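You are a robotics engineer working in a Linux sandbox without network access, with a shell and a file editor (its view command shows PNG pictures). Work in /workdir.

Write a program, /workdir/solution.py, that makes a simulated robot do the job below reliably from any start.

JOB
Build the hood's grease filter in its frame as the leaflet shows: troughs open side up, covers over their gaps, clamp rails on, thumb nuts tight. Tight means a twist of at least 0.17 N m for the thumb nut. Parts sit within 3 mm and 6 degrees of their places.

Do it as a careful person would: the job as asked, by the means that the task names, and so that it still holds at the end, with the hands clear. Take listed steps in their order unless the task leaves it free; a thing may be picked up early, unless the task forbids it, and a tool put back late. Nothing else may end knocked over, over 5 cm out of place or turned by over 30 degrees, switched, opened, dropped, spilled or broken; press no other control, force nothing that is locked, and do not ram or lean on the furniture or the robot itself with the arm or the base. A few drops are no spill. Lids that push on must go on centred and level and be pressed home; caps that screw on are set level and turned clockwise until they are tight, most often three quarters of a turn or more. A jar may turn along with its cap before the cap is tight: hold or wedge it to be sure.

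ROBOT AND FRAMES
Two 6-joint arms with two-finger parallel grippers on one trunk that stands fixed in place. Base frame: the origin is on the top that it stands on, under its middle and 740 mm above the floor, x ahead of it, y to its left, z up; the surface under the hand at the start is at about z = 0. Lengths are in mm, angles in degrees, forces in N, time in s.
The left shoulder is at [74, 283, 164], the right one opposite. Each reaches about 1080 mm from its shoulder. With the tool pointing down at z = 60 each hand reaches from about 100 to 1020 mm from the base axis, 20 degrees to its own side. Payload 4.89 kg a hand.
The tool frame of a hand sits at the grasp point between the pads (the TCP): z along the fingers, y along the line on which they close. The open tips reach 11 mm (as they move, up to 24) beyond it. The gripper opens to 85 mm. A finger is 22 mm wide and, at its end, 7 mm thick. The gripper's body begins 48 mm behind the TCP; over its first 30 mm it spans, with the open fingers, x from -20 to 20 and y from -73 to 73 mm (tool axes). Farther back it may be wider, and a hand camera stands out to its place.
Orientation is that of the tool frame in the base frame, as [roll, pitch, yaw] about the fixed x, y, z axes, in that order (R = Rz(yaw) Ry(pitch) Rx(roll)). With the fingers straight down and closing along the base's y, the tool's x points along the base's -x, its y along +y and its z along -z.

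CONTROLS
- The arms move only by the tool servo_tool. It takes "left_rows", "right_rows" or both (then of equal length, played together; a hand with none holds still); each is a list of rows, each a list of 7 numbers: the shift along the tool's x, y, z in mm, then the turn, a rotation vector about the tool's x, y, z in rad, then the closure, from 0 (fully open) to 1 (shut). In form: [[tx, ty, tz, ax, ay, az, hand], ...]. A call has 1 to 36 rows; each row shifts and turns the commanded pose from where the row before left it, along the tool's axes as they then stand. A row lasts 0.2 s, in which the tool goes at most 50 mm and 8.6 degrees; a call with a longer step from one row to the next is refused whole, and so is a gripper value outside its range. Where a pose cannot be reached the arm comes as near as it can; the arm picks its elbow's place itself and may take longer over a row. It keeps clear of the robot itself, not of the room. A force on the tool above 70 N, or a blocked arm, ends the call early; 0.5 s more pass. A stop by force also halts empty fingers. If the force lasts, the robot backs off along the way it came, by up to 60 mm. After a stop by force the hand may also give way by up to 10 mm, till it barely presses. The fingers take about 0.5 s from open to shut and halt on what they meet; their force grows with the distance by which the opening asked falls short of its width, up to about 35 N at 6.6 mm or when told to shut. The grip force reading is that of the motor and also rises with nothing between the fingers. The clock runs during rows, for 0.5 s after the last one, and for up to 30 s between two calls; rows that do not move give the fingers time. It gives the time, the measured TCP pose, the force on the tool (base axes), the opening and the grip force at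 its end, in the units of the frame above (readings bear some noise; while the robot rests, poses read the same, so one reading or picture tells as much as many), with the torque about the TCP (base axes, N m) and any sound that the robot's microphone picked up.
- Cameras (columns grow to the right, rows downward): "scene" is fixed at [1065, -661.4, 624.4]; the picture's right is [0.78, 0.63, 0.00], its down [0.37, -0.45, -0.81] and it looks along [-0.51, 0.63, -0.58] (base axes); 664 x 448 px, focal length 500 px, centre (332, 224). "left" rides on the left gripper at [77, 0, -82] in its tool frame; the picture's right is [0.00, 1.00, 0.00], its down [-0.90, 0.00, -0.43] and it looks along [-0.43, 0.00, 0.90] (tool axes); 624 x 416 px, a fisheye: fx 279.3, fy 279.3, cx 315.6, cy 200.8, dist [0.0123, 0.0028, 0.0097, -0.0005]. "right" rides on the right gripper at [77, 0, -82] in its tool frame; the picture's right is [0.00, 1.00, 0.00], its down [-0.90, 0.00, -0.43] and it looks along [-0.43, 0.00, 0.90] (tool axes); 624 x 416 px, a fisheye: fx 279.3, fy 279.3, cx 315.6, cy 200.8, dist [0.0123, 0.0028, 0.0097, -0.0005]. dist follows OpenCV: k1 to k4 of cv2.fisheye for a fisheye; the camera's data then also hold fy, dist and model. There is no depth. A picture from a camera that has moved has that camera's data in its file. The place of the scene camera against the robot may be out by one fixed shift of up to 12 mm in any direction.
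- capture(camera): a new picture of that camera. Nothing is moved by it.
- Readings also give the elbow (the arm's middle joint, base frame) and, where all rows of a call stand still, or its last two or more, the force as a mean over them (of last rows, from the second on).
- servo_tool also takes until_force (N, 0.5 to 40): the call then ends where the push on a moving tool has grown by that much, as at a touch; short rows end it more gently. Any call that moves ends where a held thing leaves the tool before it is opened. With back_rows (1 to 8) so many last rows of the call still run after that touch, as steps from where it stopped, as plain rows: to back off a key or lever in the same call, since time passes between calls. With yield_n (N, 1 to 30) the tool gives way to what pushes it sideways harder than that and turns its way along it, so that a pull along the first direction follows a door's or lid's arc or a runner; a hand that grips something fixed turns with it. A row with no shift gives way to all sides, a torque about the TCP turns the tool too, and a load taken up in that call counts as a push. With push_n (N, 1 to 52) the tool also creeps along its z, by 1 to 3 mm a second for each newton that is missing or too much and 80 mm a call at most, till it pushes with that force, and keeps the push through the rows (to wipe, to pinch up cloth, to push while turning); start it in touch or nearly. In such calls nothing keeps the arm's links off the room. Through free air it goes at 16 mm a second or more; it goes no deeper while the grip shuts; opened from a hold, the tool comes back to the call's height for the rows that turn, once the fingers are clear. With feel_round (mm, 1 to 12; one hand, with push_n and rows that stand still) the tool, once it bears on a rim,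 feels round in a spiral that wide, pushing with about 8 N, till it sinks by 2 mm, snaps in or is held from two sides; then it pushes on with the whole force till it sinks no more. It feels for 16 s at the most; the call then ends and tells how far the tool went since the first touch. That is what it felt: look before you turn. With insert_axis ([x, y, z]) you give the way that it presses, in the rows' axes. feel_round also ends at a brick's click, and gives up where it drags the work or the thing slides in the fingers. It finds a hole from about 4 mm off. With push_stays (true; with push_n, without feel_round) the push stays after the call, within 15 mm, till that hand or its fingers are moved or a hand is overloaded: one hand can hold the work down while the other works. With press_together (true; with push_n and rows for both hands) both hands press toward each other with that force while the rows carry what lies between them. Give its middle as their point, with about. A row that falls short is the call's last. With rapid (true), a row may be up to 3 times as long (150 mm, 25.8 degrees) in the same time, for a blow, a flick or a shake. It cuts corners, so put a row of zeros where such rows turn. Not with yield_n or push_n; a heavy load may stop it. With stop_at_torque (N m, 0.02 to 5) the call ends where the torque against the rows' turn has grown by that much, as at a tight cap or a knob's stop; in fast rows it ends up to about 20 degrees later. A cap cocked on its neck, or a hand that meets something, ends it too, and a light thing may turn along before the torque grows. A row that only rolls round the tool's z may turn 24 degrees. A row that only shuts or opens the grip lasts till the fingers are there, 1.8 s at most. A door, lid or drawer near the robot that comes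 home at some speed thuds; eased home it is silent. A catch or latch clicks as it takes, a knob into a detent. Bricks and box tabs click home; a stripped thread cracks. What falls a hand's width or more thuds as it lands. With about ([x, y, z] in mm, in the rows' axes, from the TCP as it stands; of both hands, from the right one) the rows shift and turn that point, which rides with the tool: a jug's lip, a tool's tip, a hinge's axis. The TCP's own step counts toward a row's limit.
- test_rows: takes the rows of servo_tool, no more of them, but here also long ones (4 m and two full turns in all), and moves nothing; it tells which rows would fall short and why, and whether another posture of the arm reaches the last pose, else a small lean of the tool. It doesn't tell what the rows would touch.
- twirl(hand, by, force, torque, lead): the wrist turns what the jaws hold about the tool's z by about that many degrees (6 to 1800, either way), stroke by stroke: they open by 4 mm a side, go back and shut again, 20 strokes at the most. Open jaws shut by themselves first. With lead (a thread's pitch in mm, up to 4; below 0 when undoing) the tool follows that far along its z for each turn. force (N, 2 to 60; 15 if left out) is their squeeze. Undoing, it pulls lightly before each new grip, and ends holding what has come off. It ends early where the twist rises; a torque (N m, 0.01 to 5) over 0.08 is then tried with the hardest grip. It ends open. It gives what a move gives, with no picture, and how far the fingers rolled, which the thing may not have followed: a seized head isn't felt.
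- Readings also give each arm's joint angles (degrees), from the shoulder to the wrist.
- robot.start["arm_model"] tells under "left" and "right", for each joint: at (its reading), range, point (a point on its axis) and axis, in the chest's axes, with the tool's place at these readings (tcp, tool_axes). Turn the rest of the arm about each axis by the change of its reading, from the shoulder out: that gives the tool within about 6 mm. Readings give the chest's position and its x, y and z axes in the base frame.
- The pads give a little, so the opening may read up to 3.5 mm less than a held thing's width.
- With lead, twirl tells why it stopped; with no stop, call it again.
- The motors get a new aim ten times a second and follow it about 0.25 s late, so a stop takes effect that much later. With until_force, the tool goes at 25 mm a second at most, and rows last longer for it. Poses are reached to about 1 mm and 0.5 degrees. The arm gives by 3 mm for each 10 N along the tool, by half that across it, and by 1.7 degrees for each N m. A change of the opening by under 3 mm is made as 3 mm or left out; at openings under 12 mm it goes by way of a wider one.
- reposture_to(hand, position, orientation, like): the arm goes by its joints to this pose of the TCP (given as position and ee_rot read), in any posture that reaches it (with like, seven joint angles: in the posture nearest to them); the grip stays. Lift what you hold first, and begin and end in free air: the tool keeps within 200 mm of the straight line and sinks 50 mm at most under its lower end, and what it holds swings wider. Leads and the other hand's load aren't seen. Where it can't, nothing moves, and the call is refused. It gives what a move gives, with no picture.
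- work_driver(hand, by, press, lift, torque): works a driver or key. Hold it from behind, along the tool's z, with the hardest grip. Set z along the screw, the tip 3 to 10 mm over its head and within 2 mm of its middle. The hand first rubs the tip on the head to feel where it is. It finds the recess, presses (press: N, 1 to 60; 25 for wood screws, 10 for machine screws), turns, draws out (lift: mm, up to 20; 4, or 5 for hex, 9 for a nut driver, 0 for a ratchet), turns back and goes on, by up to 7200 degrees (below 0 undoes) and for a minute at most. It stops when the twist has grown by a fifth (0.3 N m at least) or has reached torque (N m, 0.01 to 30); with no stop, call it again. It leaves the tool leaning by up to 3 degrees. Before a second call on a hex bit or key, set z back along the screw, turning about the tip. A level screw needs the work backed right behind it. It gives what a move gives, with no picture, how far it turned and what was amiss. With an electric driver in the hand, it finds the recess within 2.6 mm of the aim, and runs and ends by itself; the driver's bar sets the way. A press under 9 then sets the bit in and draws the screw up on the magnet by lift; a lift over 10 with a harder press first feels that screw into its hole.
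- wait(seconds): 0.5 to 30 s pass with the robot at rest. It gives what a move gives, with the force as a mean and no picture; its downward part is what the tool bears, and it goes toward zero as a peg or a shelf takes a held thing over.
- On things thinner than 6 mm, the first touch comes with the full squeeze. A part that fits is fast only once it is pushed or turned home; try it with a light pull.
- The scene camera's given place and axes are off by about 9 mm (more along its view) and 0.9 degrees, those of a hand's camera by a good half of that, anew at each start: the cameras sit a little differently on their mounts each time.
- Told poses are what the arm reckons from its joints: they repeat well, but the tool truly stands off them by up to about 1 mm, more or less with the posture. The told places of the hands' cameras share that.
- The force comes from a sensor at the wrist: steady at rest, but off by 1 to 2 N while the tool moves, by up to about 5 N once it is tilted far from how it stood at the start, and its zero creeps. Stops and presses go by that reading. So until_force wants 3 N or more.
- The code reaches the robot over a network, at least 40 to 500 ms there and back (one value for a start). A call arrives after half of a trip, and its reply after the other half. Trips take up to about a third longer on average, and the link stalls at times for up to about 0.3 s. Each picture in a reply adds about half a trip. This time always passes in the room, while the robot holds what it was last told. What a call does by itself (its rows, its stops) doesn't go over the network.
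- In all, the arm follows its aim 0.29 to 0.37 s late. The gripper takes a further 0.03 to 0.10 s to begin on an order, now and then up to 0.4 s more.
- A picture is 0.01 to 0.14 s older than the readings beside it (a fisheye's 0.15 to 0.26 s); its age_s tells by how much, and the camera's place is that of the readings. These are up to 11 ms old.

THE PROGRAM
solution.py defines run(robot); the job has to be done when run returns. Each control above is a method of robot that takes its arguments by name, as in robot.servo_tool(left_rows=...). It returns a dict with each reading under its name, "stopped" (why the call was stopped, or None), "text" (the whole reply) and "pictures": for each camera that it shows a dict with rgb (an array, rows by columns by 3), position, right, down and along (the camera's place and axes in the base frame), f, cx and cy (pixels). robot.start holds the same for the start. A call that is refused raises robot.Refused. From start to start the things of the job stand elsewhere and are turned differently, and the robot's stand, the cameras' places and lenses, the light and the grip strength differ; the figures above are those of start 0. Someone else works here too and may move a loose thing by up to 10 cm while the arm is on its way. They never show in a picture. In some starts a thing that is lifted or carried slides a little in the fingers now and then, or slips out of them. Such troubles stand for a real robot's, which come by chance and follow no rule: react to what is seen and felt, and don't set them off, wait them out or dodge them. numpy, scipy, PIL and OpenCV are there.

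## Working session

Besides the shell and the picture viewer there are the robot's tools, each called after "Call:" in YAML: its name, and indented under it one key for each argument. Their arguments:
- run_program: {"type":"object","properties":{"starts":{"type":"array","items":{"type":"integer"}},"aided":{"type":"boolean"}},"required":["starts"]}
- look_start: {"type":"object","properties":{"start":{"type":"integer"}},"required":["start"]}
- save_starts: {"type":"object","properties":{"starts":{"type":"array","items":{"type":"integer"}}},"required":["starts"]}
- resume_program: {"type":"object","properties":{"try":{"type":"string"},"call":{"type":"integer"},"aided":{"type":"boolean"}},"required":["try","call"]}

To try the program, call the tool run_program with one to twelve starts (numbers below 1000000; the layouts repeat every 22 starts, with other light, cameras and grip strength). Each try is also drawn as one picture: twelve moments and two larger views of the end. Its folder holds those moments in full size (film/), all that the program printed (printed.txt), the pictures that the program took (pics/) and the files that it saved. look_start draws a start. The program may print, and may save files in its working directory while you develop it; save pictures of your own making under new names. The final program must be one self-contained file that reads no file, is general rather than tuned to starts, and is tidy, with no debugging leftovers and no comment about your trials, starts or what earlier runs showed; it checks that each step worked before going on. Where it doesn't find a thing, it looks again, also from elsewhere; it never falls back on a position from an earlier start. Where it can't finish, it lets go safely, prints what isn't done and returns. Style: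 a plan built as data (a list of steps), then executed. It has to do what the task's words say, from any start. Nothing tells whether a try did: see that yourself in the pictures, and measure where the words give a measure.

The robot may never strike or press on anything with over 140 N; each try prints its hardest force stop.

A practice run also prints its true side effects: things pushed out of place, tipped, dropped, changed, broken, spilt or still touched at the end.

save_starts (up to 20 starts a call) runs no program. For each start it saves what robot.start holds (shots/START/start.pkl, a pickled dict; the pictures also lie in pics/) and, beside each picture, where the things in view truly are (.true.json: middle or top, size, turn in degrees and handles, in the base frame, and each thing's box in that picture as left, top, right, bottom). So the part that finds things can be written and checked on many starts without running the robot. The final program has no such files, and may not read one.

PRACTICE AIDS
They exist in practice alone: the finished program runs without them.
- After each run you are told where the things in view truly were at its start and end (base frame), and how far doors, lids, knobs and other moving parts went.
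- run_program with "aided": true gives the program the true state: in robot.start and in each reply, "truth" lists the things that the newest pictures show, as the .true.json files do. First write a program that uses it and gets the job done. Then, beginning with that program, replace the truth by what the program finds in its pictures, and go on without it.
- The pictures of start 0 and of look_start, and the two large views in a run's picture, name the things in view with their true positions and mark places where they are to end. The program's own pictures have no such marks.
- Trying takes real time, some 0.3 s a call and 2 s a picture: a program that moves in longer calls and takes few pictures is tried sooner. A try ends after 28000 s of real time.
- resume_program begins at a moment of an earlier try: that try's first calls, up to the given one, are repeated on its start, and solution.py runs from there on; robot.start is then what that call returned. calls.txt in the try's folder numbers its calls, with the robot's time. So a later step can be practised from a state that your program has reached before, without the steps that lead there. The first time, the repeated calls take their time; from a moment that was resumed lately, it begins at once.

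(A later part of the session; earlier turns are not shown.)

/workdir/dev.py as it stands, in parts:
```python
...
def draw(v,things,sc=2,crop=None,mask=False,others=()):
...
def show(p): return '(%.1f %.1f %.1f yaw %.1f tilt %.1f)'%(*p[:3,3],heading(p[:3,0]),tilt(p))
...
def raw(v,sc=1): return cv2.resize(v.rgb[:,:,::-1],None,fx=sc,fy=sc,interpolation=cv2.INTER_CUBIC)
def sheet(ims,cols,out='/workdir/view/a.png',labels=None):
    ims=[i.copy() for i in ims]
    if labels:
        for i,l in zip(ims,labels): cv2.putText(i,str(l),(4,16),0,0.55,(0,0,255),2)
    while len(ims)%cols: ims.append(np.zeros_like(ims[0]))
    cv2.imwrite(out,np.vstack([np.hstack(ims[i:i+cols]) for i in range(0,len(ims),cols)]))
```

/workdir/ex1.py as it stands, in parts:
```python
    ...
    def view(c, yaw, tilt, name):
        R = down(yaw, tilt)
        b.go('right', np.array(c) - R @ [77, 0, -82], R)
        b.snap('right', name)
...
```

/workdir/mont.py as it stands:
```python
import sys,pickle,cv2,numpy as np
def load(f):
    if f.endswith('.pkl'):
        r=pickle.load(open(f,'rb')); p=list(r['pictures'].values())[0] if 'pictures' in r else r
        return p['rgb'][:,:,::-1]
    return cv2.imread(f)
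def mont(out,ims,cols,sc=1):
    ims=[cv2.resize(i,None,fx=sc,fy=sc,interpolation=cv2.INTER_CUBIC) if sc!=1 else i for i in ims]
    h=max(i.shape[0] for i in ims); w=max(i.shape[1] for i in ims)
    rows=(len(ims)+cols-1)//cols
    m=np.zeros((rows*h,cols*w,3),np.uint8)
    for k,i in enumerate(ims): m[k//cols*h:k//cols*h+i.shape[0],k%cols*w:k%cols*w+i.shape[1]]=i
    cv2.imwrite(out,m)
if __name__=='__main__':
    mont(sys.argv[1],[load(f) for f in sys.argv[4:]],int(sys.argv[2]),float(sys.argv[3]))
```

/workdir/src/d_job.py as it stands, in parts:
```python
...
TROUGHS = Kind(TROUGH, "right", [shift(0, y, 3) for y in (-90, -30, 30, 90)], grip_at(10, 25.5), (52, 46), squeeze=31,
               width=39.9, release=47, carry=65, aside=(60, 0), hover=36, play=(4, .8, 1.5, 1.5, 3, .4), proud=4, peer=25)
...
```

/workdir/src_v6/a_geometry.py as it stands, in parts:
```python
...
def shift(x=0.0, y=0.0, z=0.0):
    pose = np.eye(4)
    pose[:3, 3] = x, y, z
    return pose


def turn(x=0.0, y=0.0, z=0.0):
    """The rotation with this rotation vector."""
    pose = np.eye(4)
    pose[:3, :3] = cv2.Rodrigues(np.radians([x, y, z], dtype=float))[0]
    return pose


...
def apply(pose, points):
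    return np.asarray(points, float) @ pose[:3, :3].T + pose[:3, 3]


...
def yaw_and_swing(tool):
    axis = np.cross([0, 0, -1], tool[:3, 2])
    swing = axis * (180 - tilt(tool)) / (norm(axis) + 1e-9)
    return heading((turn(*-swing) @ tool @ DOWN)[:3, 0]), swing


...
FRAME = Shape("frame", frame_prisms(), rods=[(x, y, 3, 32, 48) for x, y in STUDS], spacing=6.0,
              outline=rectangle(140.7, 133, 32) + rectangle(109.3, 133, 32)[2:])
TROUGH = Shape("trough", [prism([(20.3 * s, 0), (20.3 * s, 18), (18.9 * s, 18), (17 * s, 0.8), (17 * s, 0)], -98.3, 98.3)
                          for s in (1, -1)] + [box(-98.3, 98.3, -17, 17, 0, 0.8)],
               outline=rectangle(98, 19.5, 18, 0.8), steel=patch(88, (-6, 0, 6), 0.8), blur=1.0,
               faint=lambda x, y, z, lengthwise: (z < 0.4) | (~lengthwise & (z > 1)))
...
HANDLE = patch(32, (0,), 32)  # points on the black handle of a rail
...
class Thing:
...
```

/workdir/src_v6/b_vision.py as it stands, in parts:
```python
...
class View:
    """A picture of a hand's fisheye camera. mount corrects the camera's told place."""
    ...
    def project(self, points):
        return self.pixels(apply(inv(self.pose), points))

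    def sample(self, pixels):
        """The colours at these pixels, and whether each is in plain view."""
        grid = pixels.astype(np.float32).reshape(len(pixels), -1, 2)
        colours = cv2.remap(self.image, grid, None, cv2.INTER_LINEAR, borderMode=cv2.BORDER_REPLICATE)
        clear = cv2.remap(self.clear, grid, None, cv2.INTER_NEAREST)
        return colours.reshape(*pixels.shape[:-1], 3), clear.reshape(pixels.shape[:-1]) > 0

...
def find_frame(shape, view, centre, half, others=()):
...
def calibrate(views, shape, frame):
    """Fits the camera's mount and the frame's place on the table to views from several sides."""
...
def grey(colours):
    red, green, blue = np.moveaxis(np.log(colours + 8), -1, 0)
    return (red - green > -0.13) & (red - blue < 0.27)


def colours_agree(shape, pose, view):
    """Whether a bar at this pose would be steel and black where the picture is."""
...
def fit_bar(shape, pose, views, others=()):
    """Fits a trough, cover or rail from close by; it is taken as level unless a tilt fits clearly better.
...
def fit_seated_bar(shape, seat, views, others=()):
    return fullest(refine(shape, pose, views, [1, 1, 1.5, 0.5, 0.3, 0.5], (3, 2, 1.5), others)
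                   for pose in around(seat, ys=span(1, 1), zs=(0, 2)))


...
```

View /workdir/view/a.png

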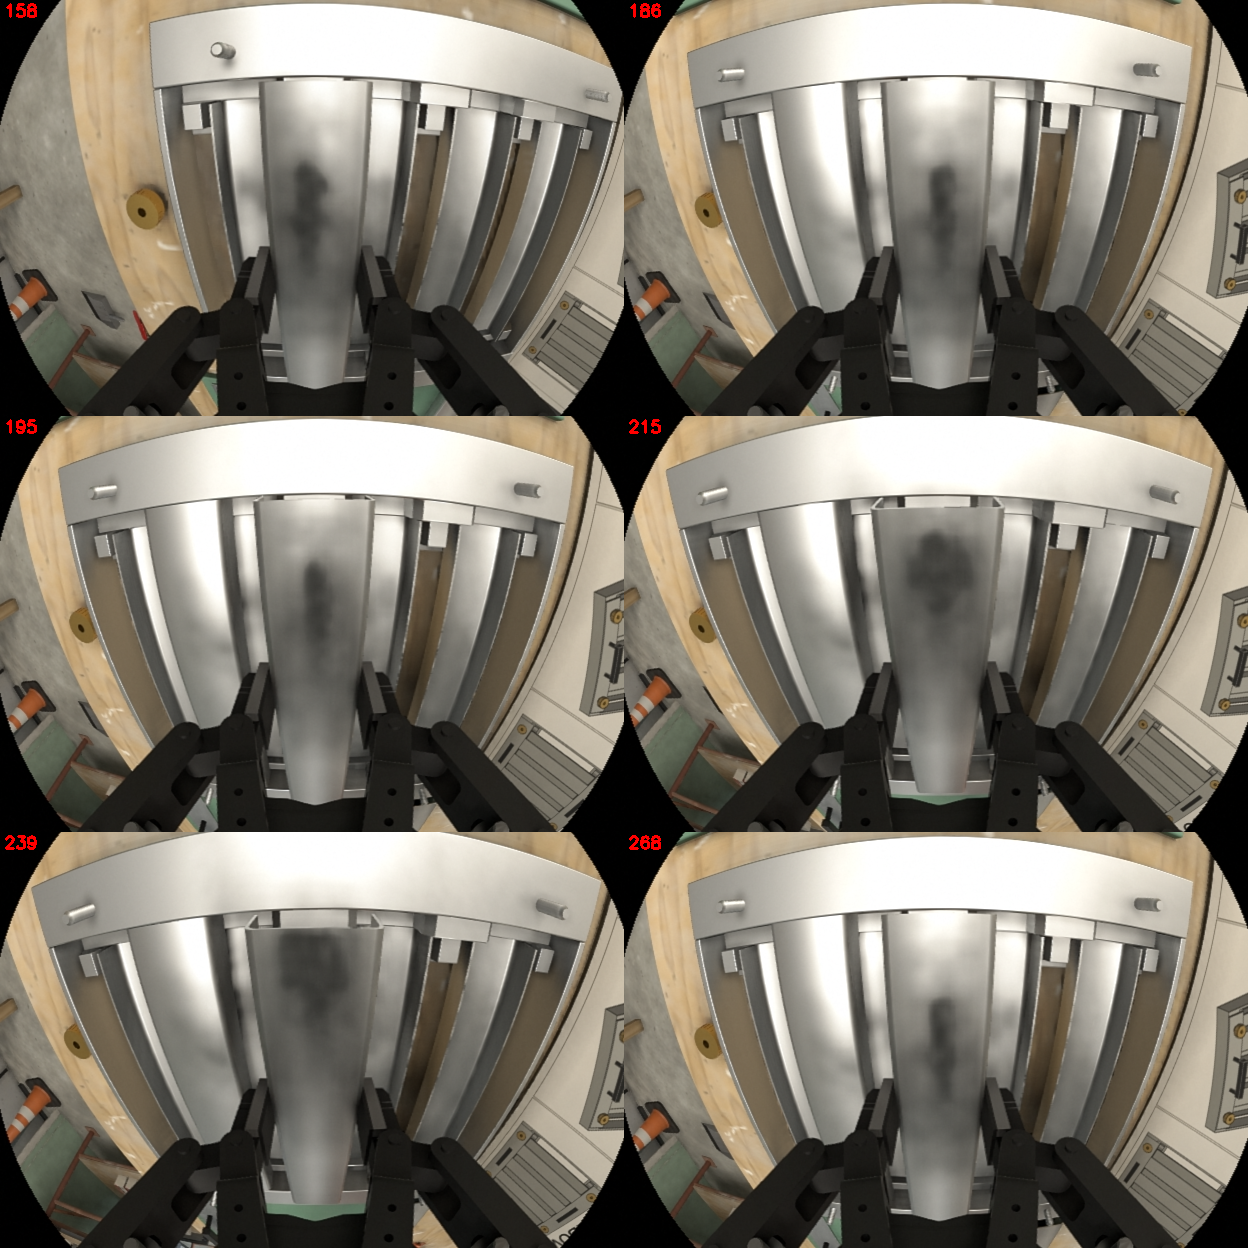

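Call:
run_program:
  starts: [4401,4402,4404,4405,4408,4409,4411,4413,4414,4417,4420,4421]
  aided: false

```text
start 4401: the program ran to its end; ended at 1049 s after 573 calls; force stops 0; side effects: none; picture: runs/028_start4401/film.png
truly, at the start (base frame, mm): filter frame middle [501.0, 8.0, 24.0], turned 91.0 degrees; baffle trough middle [574.0, -277.0, 17.0], turned 91.0 degrees; baffle trough middle [508.0, -279.0, 17.0], turned 91.0 degrees; baffle trough middle [442.0, -280.0, 17.0], turned 91.0 degrees; baffle trough middle [376.0, -282.0, 17.0], turned 91.0 degrees; baffle cover middle [505.0, 315.0, 17.0], turned 90.0 degrees; baffle cover middle [439.0, 315.0, 17.0], turned 90.0 degrees; baffle cover middle [373.0, 315.0, 17.0], turned 90.0 degrees; clamp rail middle [646.0, 298.0, 26.0], turned -82.0 degrees; clamp rail middle [571.0, 315.0, 26.0], turned 90.0 degrees; thumb nut middle [638.0, -239.0, 16.0], turned -37.0 degrees; thumb nut middle [648.0, -456.0, 8.0], turned -14.0 degrees; thumb nut middle [671.0, -111.0, 8.0], turned 158.0 degrees; thumb nut middle [583.0, -447.0, 8.0], turned 79.0 degrees; trough board middle [508.0, -279.0, 4.0], turned 91.0 degrees; cover board middle [505.0, 315.0, 4.0], turned 90.0 degrees
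truly, at the end (base frame, mm): filter frame middle [500.0, 7.0, 24.0], turned 91.0 degrees; baffle trough middle [410.0, 7.0, 12.0], turned 91.0 degrees; baffle trough middle [470.0, 7.0, 12.0], turned 91.0 degrees; baffle trough middle [590.0, 8.0, 12.0], turned 91.0 degrees; baffle trough middle [530.0, 7.0, 12.0], turned -89.0 degrees; baffle cover middle [440.0, 6.0, 23.0], turned -90.0 degrees; baffle cover middle [500.0, 7.0, 23.0], turned -89.0 degrees; baffle cover middle [559.0, 7.0, 23.0], turned 91.0 degrees; clamp rail middle [502.0, -114.0, 50.0], turned -180.0 degrees; clamp rail middle [499.0, 129.0, 50.0], turned 0.0 degrees; thumb nut middle [596.0, -113.0, 43.0], turned -9.0 degrees; thumb nut middle [594.0, 129.0, 43.0], turned 29.0 degrees; thumb nut middle [406.0, -115.0, 43.0], turned 66.0 degrees; thumb nut middle [404.0, 127.0, 43.0], turned -26.0 degrees

start 4402: the program ran to its end; ended at 1041 s after 582 calls; force stops 0; side effects: none; picture: runs/028_start4402/film.png
truly, at the start (base frame, mm): filter frame middle [470.0, 10.0, 24.0], turned 89.0 degrees; baffle trough middle [572.0, -285.0, 17.0], turned 87.0 degrees; baffle trough middle [506.0, -282.0, 17.0], turned 87.0 degrees; baffle trough middle [440.0, -279.0, 17.0], turned 87.0 degrees; baffle trough middle [375.0, -276.0, 17.0], turned 87.0 degrees; baffle cover middle [509.0, 319.0, 17.0], turned 90.0 degrees; baffle cover middle [443.0, 319.0, 17.0], turned 90.0 degrees; baffle cover middle [377.0, 319.0, 17.0], turned 90.0 degrees; clamp rail middle [641.0, 318.0, 26.0], turned 90.0 degrees; clamp rail middle [575.0, 319.0, 26.0], turned 90.0 degrees; thumb nut middle [524.0, -493.0, 8.0], turned -1.0 degrees; thumb nut middle [594.0, -504.0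, 8.0], turned 54.0 degrees; thumb nut middle [659.0, 20.0, 8.0], turned -1.0 degrees; thumb nut middle [692.0, -351.0, 8.0], turned 31.0 degrees; cover board middle [509.0, 319.0, 4.0], turned 90.0 degrees; trough board middle [506.0, -282.0, 4.0], turned 87.0 degrees
truly, at the end (base frame, mm): filter frame middle [470.0, 10.0, 24.0], turned 89.0 degrees; baffle trough middle [440.0, 11.0, 12.0], turned 89.0 degrees; baffle trough middle [380.0, 12.0, 12.0], turned 89.0 degrees; baffle trough middle [560.0, 8.0, 12.0], turned 89.0 degrees; baffle trough middle [499.0, 9.0, 12.0], turned 89.0 degrees; baffle cover middle [409.0, 11.0, 23.0], turned -91.0 degrees; baffle cover middle [470.0, 9.0, 23.0], turned -91.0 degrees; baffle cover middle [530.0, 9.0, 23.0], turned -91.0 degrees; clamp rail middle [467.0, -111.0, 50.0], turned -1.0 degrees; clamp rail middle [473.0, 129.0, 50.0], turned -1.0 degrees; thumb nut middle [567.0, 129.0, 43.0], turned 99.0 degrees; thumb nut middle [377.0, 133.0, 43.0], turned 139.0 degrees; thumb nut middle [562.0, -113.0, 43.0], turned 100.0 degrees; thumb nut middle [372.0, -109.0, 43.0], turned -14.0 degrees
trough 1: the trough is not where it was

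start 4404: the program ran to its end; ended at 1179 s after 585 calls; force stops 0; side effects: none; picture: runs/028_start4404/film.png
truly, at the start (base frame, mm): filter frame middle [487.0, 7.0, 24.0], turned 95.0 degrees; baffle trough middle [571.0, -295.0, 17.0], turned 90.0 degrees; baffle trough middle [505.0, -295.0, 17.0], turned 90.0 degrees; baffle trough middle [439.0, -295.0, 17.0], turned 90.0 degrees; baffle trough middle [373.0, -295.0, 17.0], turned 90.0 degrees; baffle cover middle [505.0, 315.0, 17.0], turned 90.0 degrees; baffle cover middle [439.0, 315.0, 17.0], turned 90.0 degrees; baffle cover middle [373.0, 315.0, 17.0], turned 90.0 degrees; clamp rail middle [660.0, 386.0, 26.0], turned -96.0 degrees; clamp rail middle [571.0, 315.0, 26.0], turned 90.0 degrees; thumb nut middle [674.0, -128.0, 8.0], turned 65.0 degrees; thumb nut middle [641.0, -265.0, 16.0], turned -138.0 degrees; thumb nut middle [433.0, -429.0, 8.0], turned -19.0 degrees; thumb nut middle [612.0, -456.0, 8.0], turned 108.0 degrees; cover board middle [505.0, 315.0, 4.0], turned 90.0 degrees; trough board middle [505.0, -295.0, 4.0], turned 90.0 degrees
truly, at the end (base frame, mm): filter frame middle [486.0, 6.0, 24.0], turned 95.0 degrees; baffle trough middle [396.0, -1.0, 12.0], turned 95.0 degrees; baffle trough middle [456.0, 3.0, 12.0], turned 95.0 degrees; baffle trough middle [516.0, 10.0, 16.0], turned -85.0 degrees; baffle trough middle [576.0, 14.0, 12.0], turned -85.0 degrees; baffle cover middle [426.0, 1.0, 23.0], turned -85.0 degrees; baffle cover middle [486.0, 6.0, 23.0], turned -85.0 degrees; baffle cover middle [545.0, 11.0, 23.0], turned 95.0 degrees; clamp rail middle [497.0, -114.0, 50.0], turned -175.0 degrees; clamp rail middle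 [476.0, 127.0, 50.0], turned 5.0 degrees; thumb nut middle [401.0, -122.0, 43.0], turned 146.0 degrees; thumb nut middle [591.0, -106.0, 43.0], turned -130.0 degrees; thumb nut middle [571.0, 135.0, 43.0], turned 96.0 degrees; thumb nut middle [381.0, 119.0, 43.0], turned -126.0 degrees
trough 1: the trough is not where it was

start 4405: the program ran to its end; ended at 1059 s after 564 calls; force stops 0; side effects: none; picture: runs/028_start4405/film.png
truly, at the start (base frame, mm): filter frame middle [487.0, 105.0, 24.0], turned 91.0 degrees; baffle trough middle [571.0, -195.0, 17.0], turned 90.0 degrees; baffle trough middle [505.0, -195.0, 17.0], turned 90.0 degrees; baffle trough middle [439.0, -195.0, 17.0], turned 90.0 degrees; baffle trough middle [373.0, -195.0, 17.0], turned 90.0 degrees; baffle cover middle [505.0, 415.0, 17.0], turned 90.0 degrees; baffle cover middle [439.0, 415.0, 17.0], turned 90.0 degrees; baffle cover middle [366.0, 386.0, 17.0], turned 93.0 degrees; clamp rail middle [637.0, 415.0, 26.0], turned 90.0 degrees; clamp rail middle [571.0, 415.0, 26.0], turned 90.0 degrees; thumb nut middle [683.0, -290.0, 12.0], turned -91.0 degrees; thumb nut middle [685.0, -151.0, 8.0], turned 48.0 degrees; thumb nut middle [656.0, 72.0, 8.0], turned 158.0 degrees; thumb nut middle [419.0, -334.0, 8.0], turned 49.0 degrees; leaflet middle [183.0, 67.0, 133.0], turned 96.0 degrees; trough board middle [505.0, -195.0, 4.0], turned 90.0 degrees
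truly, at the end (base frame, mm): filter frame middle [486.0, 104.0, 24.0], turned 91.0 degrees; baffle trough middle [395.0, 103.0, 12.0], turned 91.0 degrees; baffle trough middle [516.0, 105.0, 12.0], turned 91.0 degrees; baffle trough middle [576.0, 105.0, 12.0], turned 91.0 degrees; baffle trough middle [455.0, 104.0, 12.0], turned 91.0 degrees; baffle cover middle [425.0, 102.0, 23.0], turned 91.0 degrees; baffle cover middle [545.0, 104.0, 23.0], turned 91.0 degrees; baffle cover middle [485.0, 103.0, 23.0], turned 91.0 degrees; clamp rail middle [484.0, 225.0, 50.0], turned 1.0 degrees; clamp rail middle [489.0, -16.0, 50.0], turned 1.0 degrees; thumb nut middle [389.0, 223.0, 43.0], turned -127.0 degrees; thumb nut middle [583.0, -16.0, 43.0], turned 41.0 degrees; thumb nut middle [393.0, -19.0, 43.0], turned -81.0 degrees; thumb nut middle [579.0, 226.0, 43.0], turned 133.0 degrees
thumb nut 3: the thumb nut has left the right hand

start 4408: the program ran to its end; ended at 1225 s after 702 calls; force stops 0; side effects: none; picture: runs/028_start4408/film.png
truly, at the start (base frame, mm): filter frame middle [466.0, 96.0, 24.0], turned 89.0 degrees; baffle trough middle [571.0, -195.0, 17.0], turned 90.0 degrees; baffle trough middle [505.0, -195.0, 17.0], turned 90.0 degrees; baffle trough middle [439.0, -195.0, 17.0], turned 90.0 degrees; baffle trough middle [373.0, -195.0, 17.0], turned 90.0 degrees; baffle cover middle [504.0, 426.0, 17.0], turned 99.0 degrees; baffle cover middle [439.0, 416.0, 17.0], turned 99.0 degrees; baffle cover middle [374.0, 405.0, 17.0], turned 99.0 degrees; clamp rail middle [634.0, 448.0, 26.0], turned 99.0 degrees; clamp rail middle [569.0, 437.0, 26.0], turned 99.0 degrees; thumb nut middle [645.0, 22.0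, 8.0], turned 149.0 degrees; thumb nut middle [470.0, -328.0, 11.0], turned -79.0 degrees; thumb nut middle [693.0, -255.0, 8.0], turned 10.0 degrees; thumb nut middle [682.0, 183.0, 8.0], turned -177.0 degrees; leaflet middle [177.0, 117.0, 133.0], turned 89.0 degrees; trough board middle [505.0, -195.0, 4.0], turned 90.0 degrees
truly, at the end (base frame, mm): filter frame middle [464.0, 95.0, 24.0], turned 89.0 degrees; baffle trough middle [435.0, 94.0, 12.0], turned 89.0 degrees; baffle trough middle [375.0, 97.0, 12.0], turned 89.0 degrees; baffle trough middle [494.0, 94.0, 12.0], turned 89.0 degrees; baffle trough middle [554.0, 93.0, 12.0], turned 89.0 degrees; baffle cover middle [404.0, 95.0, 23.0], turned -91.0 degrees; baffle cover middle [525.0, 94.0, 23.0], turned 89.0 degrees; baffle cover middle [464.0, 94.0, 23.0], turned 89.0 degrees; clamp rail middle [462.0, -26.0, 50.0], turned 179.0 degrees; clamp rail middle [467.0, 216.0, 50.0], turned -1.0 degrees; thumb nut middle [367.0, -25.0, 43.0], turned 51.0 degrees; thumb nut middle [371.0, 217.0, 43.0], turned 51.0 degrees; thumb nut middle [561.0, 214.0, 43.0], turned 33.0 degrees; thumb nut middle [557.0, -28.0, 43.0], turned -94.0 degrees
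thumb nut 2: the thumb nut has left the right hand
thumb nut 2: the thumb nut has left the right hand
thumb nut 2: the right arm was stopped on its way up
thumb nut 4: the thumb nut has left the right hand

start 4409: the program ran to its end; ended at 578 s after 335 calls; force stops 0; side effects: none; picture: runs/028_start4409/film.png
truly, at the start (base frame, mm): filter frame middle [485.0, 11.0, 24.0], turned 90.0 degrees; baffle trough middle [574.0, -319.0, 17.0], turned 87.0 degrees; baffle trough middle [508.0, -316.0, 17.0], turned 87.0 degrees; baffle trough middle [442.0, -313.0, 17.0], turned 87.0 degrees; baffle trough middle [376.0, -310.0, 17.0], turned 87.0 degrees; baffle cover middle [505.0, 315.0, 17.0], turned 90.0 degrees; baffle cover middle [439.0, 315.0, 17.0], turned 90.0 degrees; baffle cover middle [371.0, 282.0, 17.0], turned -83.0 degrees; clamp rail middle [684.0, 298.0, 23.0], turned 88.0 degrees; clamp rail middle [571.0, 315.0, 26.0], turned 90.0 degrees; thumb nut middle [489.0, -451.0, 10.0], turned 177.0 degrees; thumb nut middle [673.0, -13.0, 8.0], turned -138.0 degrees; thumb nut middle [682.0, 83.0, 8.0], turned 87.0 degrees; thumb nut middle [655.0, -107.0, 8.0], turned 93.0 degrees; trough board middle [508.0, -316.0, 4.0], turned 87.0 degrees; cover board middle [505.0, 315.0, 4.0], turned 90.0 degrees
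truly, at the end (base frame, mm): filter frame middle [485.0, 11.0, 24.0], turned 90.0 degrees; baffle trough middle [574.0, -319.0, 17.0], turned 87.0 degrees; baffle trough middle [509.0, -316.0, 17.0], turned 86.0 degrees; baffle trough middle [576.0, 12.0, 12.0], turned 90.0 degrees; baffle trough middle [376.0, -310.0, 17.0], turned 87.0 degrees; baffle cover middle [505.0, 315.0, 17.0], turned 90.0 degrees; baffle cover middle [439.0, 315.0, 17.0], turned 90.0 degrees; baffle cover middle [371.0, 282.0, 17.0], turned -83.0 degrees; clamp rail middle [684.0, 298.0, 23.0], turned 88.0 degrees; clamp rail middle [571.0, 315.0, 26.0], turned 90.0 degrees; thumb nut middle [489.0, -451.0, 10.0], turned 177.0 degrees; thumb nut middle [673.0, -13.0, 8.0], turned -138.0 degrees; thumb nut middle [682.0, 83.0, 8.0], turned 87.0 degrees; thumb nut middle [655.0, -107.0, 8.0], turned 93.0 degrees
trough 1: no trough lies where one was seen
trough 1: no trough lies where one was seen
trough 1: the trough does not go into its seat
trough 1: no trough lies where one was seen
trough 1: no trough lies where one was seen
trough 1: no trough lies where one was seen
trough 1: no trough lies where one was seen
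trough 1: the trough does not go into its seat
trough 1: the trough does not go into its seat
trough 1: no trough lies where one was seen
Not done: trough 1, trough 2, trough 3, trough 4, cover 1, cover 2, cover 3, clamp rail 1, clamp rail 2, second look at the leaflet, thumb nut 1, thumb nut 2, thumb nut 3, thumb nut 4

start 4411: the program ran to its end; ended at 1022 s after 540 calls; force stops 0; side effects: none; picture: runs/028_start4411/film.png
truly, at the start (base frame, mm): filter frame middle [495.0, 110.0, 24.0], turned 90.0 degrees; baffle trough middle [571.0, -195.0, 17.0], turned 90.0 degrees; baffle trough middle [505.0, -195.0, 17.0], turned 90.0 degrees; baffle trough middle [439.0, -195.0, 17.0], turned 90.0 degrees; baffle trough middle [373.0, -195.0, 17.0], turned 90.0 degrees; baffle cover middle [508.0, 417.0, 17.0], turned 88.0 degrees; baffle cover middle [442.0, 420.0, 17.0], turned 88.0 degrees; baffle cover middle [376.0, 422.0, 17.0], turned 88.0 degrees; clamp rail middle [640.0, 413.0, 26.0], turned 88.0 degrees; clamp rail middle [574.0, 415.0, 26.0], turned 88.0 degrees; thumb nut middle [468.0, -388.0, 8.0], turned -62.0 degrees; thumb nut middle [663.0, 26.0, 8.0], turned -87.0 degrees; thumb nut middle [394.0, -62.0, 11.0], turned -136.0 degrees; thumb nut middle [674.0, 158.0, 8.0], turned 83.0 degrees; cover board middle [508.0, 417.0, 4.0], turned 88.0 degrees; trough board middle [505.0, -195.0, 4.0], turned 90.0 degrees
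truly, at the end (base frame, mm): filter frame middle [495.0, 110.0, 24.0], turned 90.0 degrees; baffle trough middle [405.0, 109.0, 12.0], turned 90.0 degrees; baffle trough middle [525.0, 109.0, 12.0], turned 90.0 degrees; baffle trough middle [584.0, 109.0, 12.0], turned 90.0 degrees; baffle trough middle [464.0, 110.0, 12.0], turned 90.0 degrees; baffle cover middle [494.0, 109.0, 23.0], turned 90.0 degrees; baffle cover middle [554.0, 109.0, 23.0], turned 90.0 degrees; baffle cover middle [434.0, 110.0, 23.0], turned 90.0 degrees; clamp rail middle [496.0, -11.0, 50.0], turned 0.0 degrees; clamp rail middle [495.0, 231.0, 50.0], turned 0.0 degrees; thumb nut middle [400.0, 231.0, 43.0], turned 124.0 degrees; thumb nut middle [589.0, -12.0, 43.0], turned 35.0 degrees; thumb nut middle [590.0, 230.0, 43.0], turned 172.0 degrees; thumb nut middle [399.0, -11.0, 43.0], turned 176.0 degrees
trough 3: the trough is not where it was
trough 4: the trough has left the right hand

start 4413: the program ran to its end; ended at 1068 s after 561 calls; force stops 0; side effects: none; picture: runs/028_start4413/film.png
truly, at the start (base frame, mm): filter frame middle [480.0, 3.0, 24.0], turned 88.0 degrees; baffle trough middle [571.0, -295.0, 17.0], turned 90.0 degrees; baffle trough middle [505.0, -295.0, 17.0], turned 90.0 degrees; baffle trough middle [439.0, -270.0, 17.0], turned -85.0 degrees; baffle trough middle [373.0, -295.0, 17.0], turned 90.0 degrees; baffle cover middle [505.0, 306.0, 17.0], turned 91.0 degrees; baffle cover middle [439.0, 305.0, 17.0], turned 91.0 degrees; baffle cover middle [373.0, 304.0, 17.0], turned 91.0 degrees; clamp rail middle [668.0, 322.0, 26.0], turned -100.0 degrees; clamp rail middle [571.0, 306.0, 26.0], turned 91.0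 degrees; thumb nut middle [692.0, -355.0, 8.0], turned 51.0 degrees; thumb nut middle [684.0, -214.0, 8.0], turned -111.0 degrees; thumb nut middle [662.0, -35.0, 8.0], turned 37.0 degrees; thumb nut middle [538.0, -490.0, 8.0], turned 135.0 degrees; cover board middle [505.0, 306.0, 4.0], turned 91.0 degrees; trough board middle [505.0, -295.0, 4.0], turned 90.0 degrees
truly, at the end (base frame, mm): filter frame middle [480.0, 2.0, 24.0], turned 88.0 degrees; baffle trough middle [389.0, 5.0, 12.0], turned 88.0 degrees; baffle trough middle [450.0, 3.0, 12.0], turned 88.0 degrees; baffle trough middle [570.0, -1.0, 12.0], turned -92.0 degrees; baffle trough middle [509.0, 2.0, 12.0], turned 88.0 degrees; baffle cover middle [419.0, 5.0, 23.0], turned -92.0 degrees; baffle cover middle [480.0, 3.0, 23.0], turned -92.0 degrees; baffle cover middle [539.0, 0.0, 23.0], turned -92.0 degrees; clamp rail middle [483.0, 124.0, 50.0], turned 178.0 degrees; clamp rail middle [477.0, -118.0, 50.0], turned -2.0 degrees; thumb nut middle [578.0, 120.0, 43.0], turned 96.0 degrees; thumb nut middle [381.0, -115.0, 43.0], turned 44.0 degrees; thumb nut middle [570.0, -122.0, 43.0], turned -100.0 degrees; thumb nut middle [389.0, 126.0, 43.0], turned -118.0 degrees
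thumb nut 4: no thumb nut lies where one was seen

start 4414: the program ran to its end; ended at 1527 s after 699 calls; force stops 0; side effects: none; picture: runs/028_start4414/film.png
truly, at the start (base frame, mm): filter frame middle [476.0, 15.0, 24.0], turned 82.0 degrees; baffle trough middle [571.0, -295.0, 17.0], turned 90.0 degrees; baffle trough middle [505.0, -295.0, 17.0], turned 90.0 degrees; baffle trough middle [439.0, -295.0, 17.0], turned 90.0 degrees; baffle trough middle [373.0, -295.0, 17.0], turned 90.0 degrees; baffle cover middle [501.0, 346.0, 17.0], turned 91.0 degrees; baffle cover middle [435.0, 345.0, 17.0], turned 91.0 degrees; baffle cover middle [369.0, 343.0, 17.0], turned 91.0 degrees; clamp rail middle [678.0, 342.0, 24.0], turned -95.0 degrees; clamp rail middle [567.0, 347.0, 26.0], turned 91.0 degrees; thumb nut middle [202.0, -282.0, 8.0], turned 89.0 degrees; thumb nut middle [664.0, -467.0, 8.0], turned -121.0 degrees; thumb nut middle [678.0, -194.0, 10.0], turned -149.0 degrees; thumb nut middle [665.0, -86.0, 8.0], turned 76.0 degrees; cover board middle [501.0, 346.0, 4.0], turned 91.0 degrees; trough board middle [505.0, -295.0, 4.0], turned 90.0 degrees
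truly, at the end (base frame, mm): filter frame middle [475.0, 16.0, 24.0], turned 82.0 degrees; baffle trough middle [386.0, 29.0, 12.0], turned 83.0 degrees; baffle trough middle [446.0, 20.0, 12.0], turned 82.0 degrees; baffle trough middle [564.0, 5.0, 12.0], turned 82.0 degrees; baffle trough middle [505.0, 12.0, 12.0], turned 82.0 degrees; baffle cover middle [415.0, 24.0, 23.0], turned -98.0 degrees; baffle cover middle [476.0, 16.0, 23.0], turned -98.0 degrees; baffle cover middle [534.0, 8.0, 23.0], turned -98.0 degrees; clamp rail middle [492.0, 135.0, 50.0], turned -8.0 degrees; clamp rail middle [460.0, -103.0, 50.0], turned -8.0 degrees; thumb nut middle [397.0, 149.0, 43.0], turned -72.0 degrees; thumb nut middle [586.0, 123.0, 43.0], turned 12.0 degrees; thumb nut middle [365.0, -91.0, 43.0], turned -125.0 degrees; thumb nut middle [553.0, -116.0, 43.0], turned -160.0 degrees
thumb nut 1: the thumb nut has left the right hand
thumb nut 4: the thumb nut has left the right hand

start 4417: the program ran to its end; ended at 1050 s after 641 calls; force stops 0; side effects: none; picture: runs/028_start4417/film.png
truly, at the start (base frame, mm): filter frame middle [469.0, -2.0, 24.0], turned 86.0 degrees; baffle trough middle [571.0, -295.0, 17.0], turned 90.0 degrees; baffle trough middle [505.0, -295.0, 17.0], turned 90.0 degrees; baffle trough middle [439.0, -295.0, 17.0], turned 90.0 degrees; baffle trough middle [373.0, -295.0, 17.0], turned 90.0 degrees; baffle cover middle [506.0, 333.0, 17.0], turned 89.0 degrees; baffle cover middle [440.0, 334.0, 17.0], turned 89.0 degrees; baffle cover middle [375.0, 385.0, 17.0], turned -86.0 degrees; clamp rail middle [638.0, 331.0, 26.0], turned 89.0 degrees; clamp rail middle [572.0, 332.0, 26.0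], turned 89.0 degrees; thumb nut middle [621.0, -222.0, 16.0], turned -125.0 degrees; thumb nut middle [374.0, -459.0, 8.0], turned -67.0 degrees; thumb nut middle [689.0, -406.0, 8.0], turned 122.0 degrees; thumb nut middle [686.0, -94.0, 8.0], turned -144.0 degrees; trough board middle [505.0, -295.0, 4.0], turned 90.0 degrees; cover board middle [506.0, 333.0, 4.0], turned 89.0 degrees
truly, at the end (base frame, mm): filter frame middle [469.0, -4.0, 24.0], turned 86.0 degrees; baffle trough middle [379.0, 3.0, 12.0], turned 86.0 degrees; baffle trough middle [439.0, -2.0, 12.0], turned 86.0 degrees; baffle trough middle [558.0, -11.0, 12.0], turned 86.0 degrees; baffle trough middle [498.0, -6.0, 12.0], turned 85.0 degrees; baffle cover middle [408.0, 1.0, 23.0], turned -94.0 degrees; baffle cover middle [529.0, -8.0, 23.0], turned 86.0 degrees; baffle cover middle [468.0, -4.0, 23.0], turned 85.0 degrees; clamp rail middle [460.0, -123.0, 50.0], turned -4.0 degrees; clamp rail middle [478.0, 116.0, 50.0], turned -4.0 degrees; thumb nut middle [365.0, -117.0, 43.0], turned 7.0 degrees; thumb nut middle [383.0, 124.0, 43.0], turned -156.0 degrees; thumb nut middle [572.0, 110.0, 43.0], turned -92.0 degrees; thumb nut middle [554.0, -132.0, 43.0], turned 48.0 degrees
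clamp rail 2: the clamp rail is not where it was

start 4420: the program ran to its end; ended at 1202 s after 608 calls; force stops 0; side effects: none; picture: runs/028_start4420/film.png
truly, at the start (base frame, mm): filter frame middle [484.0, 10.0, 24.0], turned 94.0 degrees; baffle trough middle [571.0, -295.0, 17.0], turned 90.0 degrees; baffle trough middle [505.0, -295.0, 17.0], turned 90.0 degrees; baffle trough middle [439.0, -295.0, 17.0], turned 90.0 degrees; baffle trough middle [338.0, -375.0, 17.0], turned 63.0 degrees; baffle cover middle [494.0, 306.0, 17.0], turned 90.0 degrees; baffle cover middle [439.0, 315.0, 17.0], turned 90.0 degrees; baffle cover middle [373.0, 315.0, 17.0], turned 90.0 degrees; clamp rail middle [656.0, 407.0, 26.0], turned 101.0 degrees; clamp rail middle [571.0, 315.0, 26.0], turned 90.0 degrees; thumb nut middle [668.0, -459.0, 8.0], turned 168.0 degrees; thumb nut middle [463.0, -472.0, 8.0], turned 179.0 degrees; thumb nut middle [620.0, -361.0, 16.0], turned -68.0 degrees; thumb nut middle [665.0, -68.0, 8.0], turned 46.0 degrees; cover board middle [505.0, 315.0, 4.0], turned 90.0 degrees; trough board middle [505.0, -295.0, 4.0], turned 90.0 degrees
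truly, at the end (base frame, mm): filter frame middle [483.0, 9.0, 24.0], turned 94.0 degrees; baffle trough middle [393.0, 3.0, 12.0], turned 93.0 degrees; baffle trough middle [453.0, 6.0, 12.0], turned 94.0 degrees; baffle trough middle [572.0, 14.0, 12.0], turned 93.0 degrees; baffle trough middle [512.0, 11.0, 12.0], turned 93.0 degrees; baffle cover middle [483.0, 8.0, 23.0], turned -87.0 degrees; baffle cover middle [424.0, 5.0, 23.0], turned -86.0 degrees; baffle cover middle [543.0, 12.0, 23.0], turned -87.0 degrees; clamp rail middle [476.0, 129.0, 50.0], turned 4.0 degrees; clamp rail middle [491.0, -111.0, 50.0], turned 4.0 degrees; thumb nut middle [380.0, 123.0, 43.0], turned 1.0 degrees; thumb nut middle [570.0, 135.0, 43.0], turned -104.0 degrees; thumb nut middle [585.0, -106.0, 43.0], turned -57.0 degrees; thumb nut middle [396.0, -118.0, 43.0], turned 147.0 degrees
trough 2: the fingers met something on their way down to the trough

start 4421: the program ran to its end; ended at 1170 s after 614 calls; force stops 0; side effects: none; picture: runs/028_start4421/film.png
truly, at the start (base frame, mm): filter frame middle [454.0, -32.0, 24.0], turned 86.0 degrees; baffle trough middle [574.0, -354.0, 17.0], turned 86.0 degrees; baffle trough middle [509.0, -349.0, 17.0], turned 86.0 degrees; baffle trough middle [443.0, -345.0, 17.0], turned 86.0 degrees; baffle trough middle [369.0, -351.0, 17.0], turned -106.0 degrees; baffle cover middle [507.0, 278.0, 17.0], turned 86.0 degrees; baffle cover middle [441.0, 283.0, 17.0], turned 86.0 degrees; baffle cover middle [375.0, 287.0, 17.0], turned 86.0 degrees; clamp rail middle [638.0, 270.0, 26.0], turned 86.0 degrees; clamp rail middle [572.0, 274.0, 26.0], turned 86.0 degrees; thumb nut middle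 [628.0, -400.0, 16.0], turned 37.0 degrees; thumb nut middle [634.0, -185.0, 8.0], turned -7.0 degrees; thumb nut middle [668.0, -271.0, 16.0], turned -180.0 degrees; thumb nut middle [655.0, -78.0, 8.0], turned 154.0 degrees; cover board middle [507.0, 278.0, 4.0], turned 86.0 degrees; trough board middle [509.0, -349.0, 4.0], turned 86.0 degrees
truly, at the end (base frame, mm): filter frame middle [454.0, -32.0, 24.0], turned 86.0 degrees; baffle trough middle [364.0, -27.0, 12.0], turned 86.0 degrees; baffle trough middle [483.0, -35.0, 12.0], turned 87.0 degrees; baffle trough middle [544.0, -38.0, 12.0], turned 86.0 degrees; baffle trough middle [423.0, -31.0, 12.0], turned -94.0 degrees; baffle cover middle [394.0, -28.0, 23.0], turned -94.0 degrees; baffle cover middle [454.0, -32.0, 23.0], turned -94.0 degrees; baffle cover middle [513.0, -37.0, 23.0], turned -94.0 degrees; clamp rail middle [447.0, -152.0, 50.0], turned -3.0 degrees; clamp rail middle [462.0, 88.0, 50.0], turned -4.0 degrees; thumb nut middle [367.0, 95.0, 43.0], turned -86.0 degrees; thumb nut middle [351.0, -147.0, 43.0], turned 125.0 degrees; thumb nut middle [556.0, 82.0, 43.0], turned -85.0 degrees; thumb nut middle [541.0, -159.0, 43.0], turned -124.0 degrees
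cover 3: the cover is not where it was
```

```bash
cd /workdir; cat > t73.py <<'E'
from t68 import *
def looks(run):
    out=[]
    for j in sorted(glob.glob(run+'/pics/*.json')):
        n,side=os.path.basename(j)[:-5].split('_')
        if side=='scene' or int(n)==0: continue
        d=json.load(open(j)); c=shift(*d['position']); c[:3,:3]=Rotation.from_matrix(np.array([d['right'],d['down'],d['along']]).T).as_matrix()
        out.append((int(n),side,c@inv(NOM),j))
    return out
if __name__=='__main__':
    run='runs/'+sys.argv[1]
    for n,side,tool,j in looks(run)[:int(sys.argv[2])]:
        y,sw=yaw_and_swing(tool); print(n,side,tool[:3,3].round(1),'yaw %.1f swing %s'%(y,sw.round(1)[:2]))
E
python3 t73.py 028_start4409 60
```

```text
4 left [509.9 300.5 299.2] yaw 0.1 swing [-0.5  0.4]
6 left [483.   -3.7 219.6] yaw -90.0 swing [ 0.1 -0.7]
9 left [443.5  13.3 300. ] yaw 180.0 swing [-0.1  0.6]
11 left [350.1 149.  520.6] yaw -170.0 swing [-1.6 10.2]
15 right [ 510.4 -300.7  300.4] yaw 0.0 swing [-0.5 -0.4]
18 right [484.4  26.9 221.1] yaw 90.0 swing [ 0.6 -0.4]
20 right [443.9   9.6 300.7] yaw -179.9 swing [0.3 0.5]
23 right [469.9  40.4 344.1] yaw -0.1 swing [-0.3  0.6]
25 right [ 509.3 -299.8  299.1] yaw -0.0 swing [ 0.2 -0.6]
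28 right [ 440.5 -322.5  109.6] yaw 87.5 swing [0.4 0.5]
30 right [ 440.6 -323.1   53. ] yaw 87.6 swing [0.4 0.5]
40 right [573.4 -58.5  90.9] yaw 90.2 swing [-0.3 -0.6]
42 right [574.8   0.6  61.7] yaw 90.1 swing [-0.2  1. ]
53 right [573.4 -22.   98.3] yaw -89.8 swing [24.7  0. ]
55 right [573.8  11.  128.4] yaw -0.1 swing [0.6 0.1]
58 right [573.8  11.4 259.9] yaw -0.1 swing [0.6 0. ]
60 right [469.3  40.1 344.4] yaw 0.4 swing [-0.4 -0.5]
63 right [574.1 -22.2  98.9] yaw -89.5 swing [24.8  0.2]
65 right [574.2  11.4 129.1] yaw 0.5 swing [0.6 0.3]
68 right [574.1  11.8 259.4] yaw 0.0 swing [-0.3  0.6]
70 right [469.5  40.5 345.1] yaw -0.0 swing [-0.2 -0.6]
73 right [ 508.3 -299.9  299.4] yaw -0.0 swing [ 0.2 -0.6]
75 right [ 375.  -319.3  110.3] yaw 87.0 swing [0.6 0.3]
78 right [ 374.7 -319.3   52.6] yaw 87.5 swing [-0.  -0.7]
87 right [572.4 -58.6  91.7] yaw 90.3 swing [ 0.6 -0.4]
89 right [575.2   1.3  62.3] yaw 90.2 swing [-0.9  1.4]
94 right [575.4 -68.1  90.8] yaw 90.3 swing [-0.7  1.3]
96 right [575.4   0.8  62.8] yaw 90.2 swing [-0.9  1.4]
104 right [575.6 -78.3  92.3] yaw 90.2 swing [-1.   1.9]
106 right [575.4   2.1  61.8] yaw 90.3 swing [-1.3  1.5]
114 right [574.5 -58.7  91.3] yaw 90.2 swing [-1.5  1.3]
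116 right [575.1   1.3  62. ] yaw 90.2 swing [0.1 1.3]
124 right [575.5 -68.5  91.7] yaw 90.2 swing [-0.2  1.4]
126 right [575.2   1.7  62. ] yaw 90.7 swing [-0.1  1.7]
132 right [575.4 -79.   90.6] yaw 90.2 swing [0.  1.6]
134 right [574.8   2.1  62.1] yaw 90.2 swing [-0.1  1.7]
142 right [575.3 -58.8  91.7] yaw 90.2 swing [-0.4  1.9]
144 right [575.3   2.3  61.8] yaw 90.2 swing [-0.7  1.5]
158 right [ 430.1 -310.1  259.5] yaw -0.3 swing [ 0.6 -0.3]
160 right [469.8  40.1 344.6] yaw -0.3 swing [ 0.6 -0.2]
163 right [ 465.3 -256.3  138.4] yaw -71.2 swing [-0.4  0.4]
165 right [ 468.8 -264.9  162.9] yaw 18.1 swing [0.3 0.5]
168 right [ 429.6 -309.7  260.1] yaw 0.3 swing [0.3 0.6]
170 right [469.9  40.3 344.3] yaw 0.2 swing [ 0.1 -0.6]
172 right [ 375.1 -299.4  109.2] yaw -93.3 swing [ 0.1 -0.6]
175 right [ 429.7 -309.4  260.1] yaw 0.0 swing [ 0.6 -0.3]
177 right [469.1  40.4 344.1] yaw -0.0 swing [0.4 0.5]
179 right [ 434.1 -241.6  122.1] yaw -62.8 swing [-0.4  0.5]
181 right [ 439.5 -248.7  144.5] yaw -153.1 swing [0.3 0.5]
184 right [ 429.3 -309.3  260.6] yaw 0.1 swing [-0.2 -0.7]
186 right [468.6  40.3 345.4] yaw 0.0 swing [-0.1  0.6]
188 right [ 376.6 -300.   108.6] yaw -92.8 swing [-0.4  0.5]
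190 right [ 429.5 -310.1  259.9] yaw -0.0 swing [ 0.5 -0.4]
193 right [469.9  40.4 344.9] yaw -0.0 swing [0.2 0.6]
195 right [ 510.6 -299.7  300.1] yaw -0.1 swing [0.5 0.4]
197 right [ 506.8 -325.8  110.1] yaw 87.5 swing [ 0.4 -0.5]
202 right [ 508.  -305.2   52.7] yaw -93.0 swing [0.3 0.5]
210 right [573.5 -58.7  91. ] yaw 90.3 swing [-0.6 -0.1]
213 right [574.5   1.1  62.4] yaw 90.3 swing [0.4 1.4]
220 right [575.9 -68.6  91.7] yaw 89.7 swing [0.2 1.7]
```

View /workdir/runs/028_start4409/film.png

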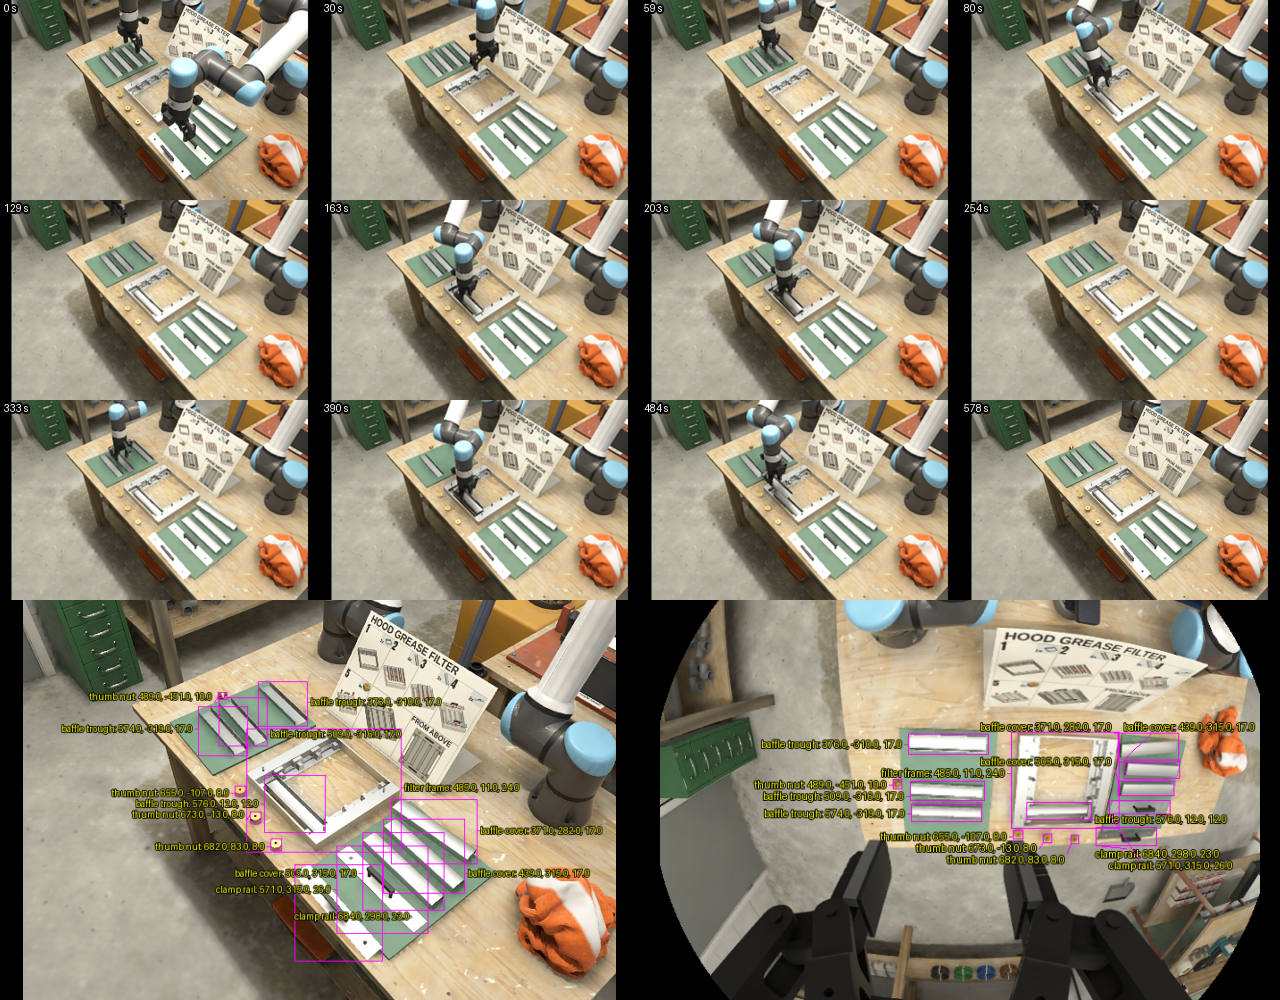

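```bash
cd /workdir && cat > t74.py <<'E'
from t73 import *
import dev; dev.note=lambda *a:None
def setup(run):
    Ls=looks(run); M={}; F=None
    for side in ('left','right'):
        ls=[l for l in Ls if l[1]==side][:3]; vs=[View(pic(l[3]),np.eye(4),l[2],85) for l in ls]
        p=find_frame(FRAME,vs[0],(480,40),200); m=calibrate(vs,FRAME,p); M[side],F=m
    D={l[0]:l for l in Ls}
    def V(n,w=52):
        l=D[n]; v=View(pic(l[3]),M[l[1]],l[2],w); v.rgb=pic(l[3])['rgb']; return v
    return V,F,M
def cols(shape,pose,view):
    colours, clear = view.sample(view.project(apply(pose, shape.steel)))
    r_,g,b=np.log(colours[clear]+8).T
    return 'grey %.2f r-g %.2f r-b %.2f handle %.0f plate %.0f'%(grey(colours[clear]).mean(),np.median(r_-g),np.median(r_-b),np.median(view.sample(view.project(apply(pose, HANDLE)))[0].max(1)),np.median(colours.max(1)))
fs=lambda f:'[%.2f %.2f %.2f]'%(f.lengthwise,f.crosswise,f.share)
if __name__=='__main__':
    V,F,M=setup('runs/028_start4409'); print(show(F)); fr=Thing(FRAME,F); ims=[]
    seat=min(TROUGHS.seats,key=lambda s:norm((F@s)[:2,3]-[575,11]))
    for ns in ((53,),(53,55),(63,),(63,65)):
        vs=[V(n) for n in ns]; f=fit_bar(TROUGH,F@seat,vs,[fr]); d=fit_seated_bar(TROUGH,F@seat,vs,[fr])
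        print(ns,fs(f),show(f.pose),'down',fs(d),show(d.pose),cols(TROUGH,d.pose,vs[0]),colours_agree(TROUGH,d.pose,vs[0]))
        if ns[0]==53: ims.append(draw(vs[-1],[Thing(TROUGH,d.pose)],1,others=[fr]))
    for n in (172,188):
        v=V(n); f=fit_bar(TROUGH,shift(376,-310,8)@turn(z=87),[v]); print(n,fs(f),show(f.pose),cols(TROUGH,f.pose,v)); 
    ims+=[raw(V(53)),raw(V(172))]
    sheet(ims,2)
E
python3 t74.py
```

```text
(484.2 11.5 0.0 yaw 90.1 tilt 0.0)
(53,) [0.90 0.97 0.90] (576.2 11.4 5.0 yaw 90.5 tilt 0.0) down [0.90 0.97 0.91] (576.2 11.5 5.1 yaw 90.5 tilt 0.1) grey 0.64 r-g 0.10 r-b 0.19 handle 254 plate 254 False
(53, 55) [0.83 1.00 0.84] (576.1 12.9 2.4 yaw 90.5 tilt 0.0) down [0.85 0.48 0.82] (576.1 12.4 2.7 yaw 90.5 tilt 0.4) grey 0.64 r-g 0.09 r-b 0.19 handle 254 plate 254 False
(63,) [0.94 0.97 0.94] (575.9 11.1 5.0 yaw 90.6 tilt 0.0) down [0.94 0.97 0.95] (575.9 11.2 5.1 yaw 90.6 tilt 0.0) grey 0.67 r-g 0.07 r-b 0.16 handle 254 plate 254 False
(63, 65) [0.84 0.97 0.85] (575.8 12.0 3.8 yaw 90.6 tilt 0.0) down [0.87 0.60 0.85] (575.8 11.9 3.6 yaw 90.5 tilt 0.3) grey 0.69 r-g 0.07 r-b 0.17 handle 254 plate 254 False
172 [0.98 1.00 0.98] (376.0 -309.7 7.7 yaw 87.0 tilt 0.0) grey 0.53 r-g 0.14 r-b 0.27 handle 235 plate 241
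188 [0.98 1.00 0.99] (376.3 -309.9 7.8 yaw 87.0 tilt 0.0) grey 0.53 r-g 0.14 r-b 0.27 handle 233 plate 237
```

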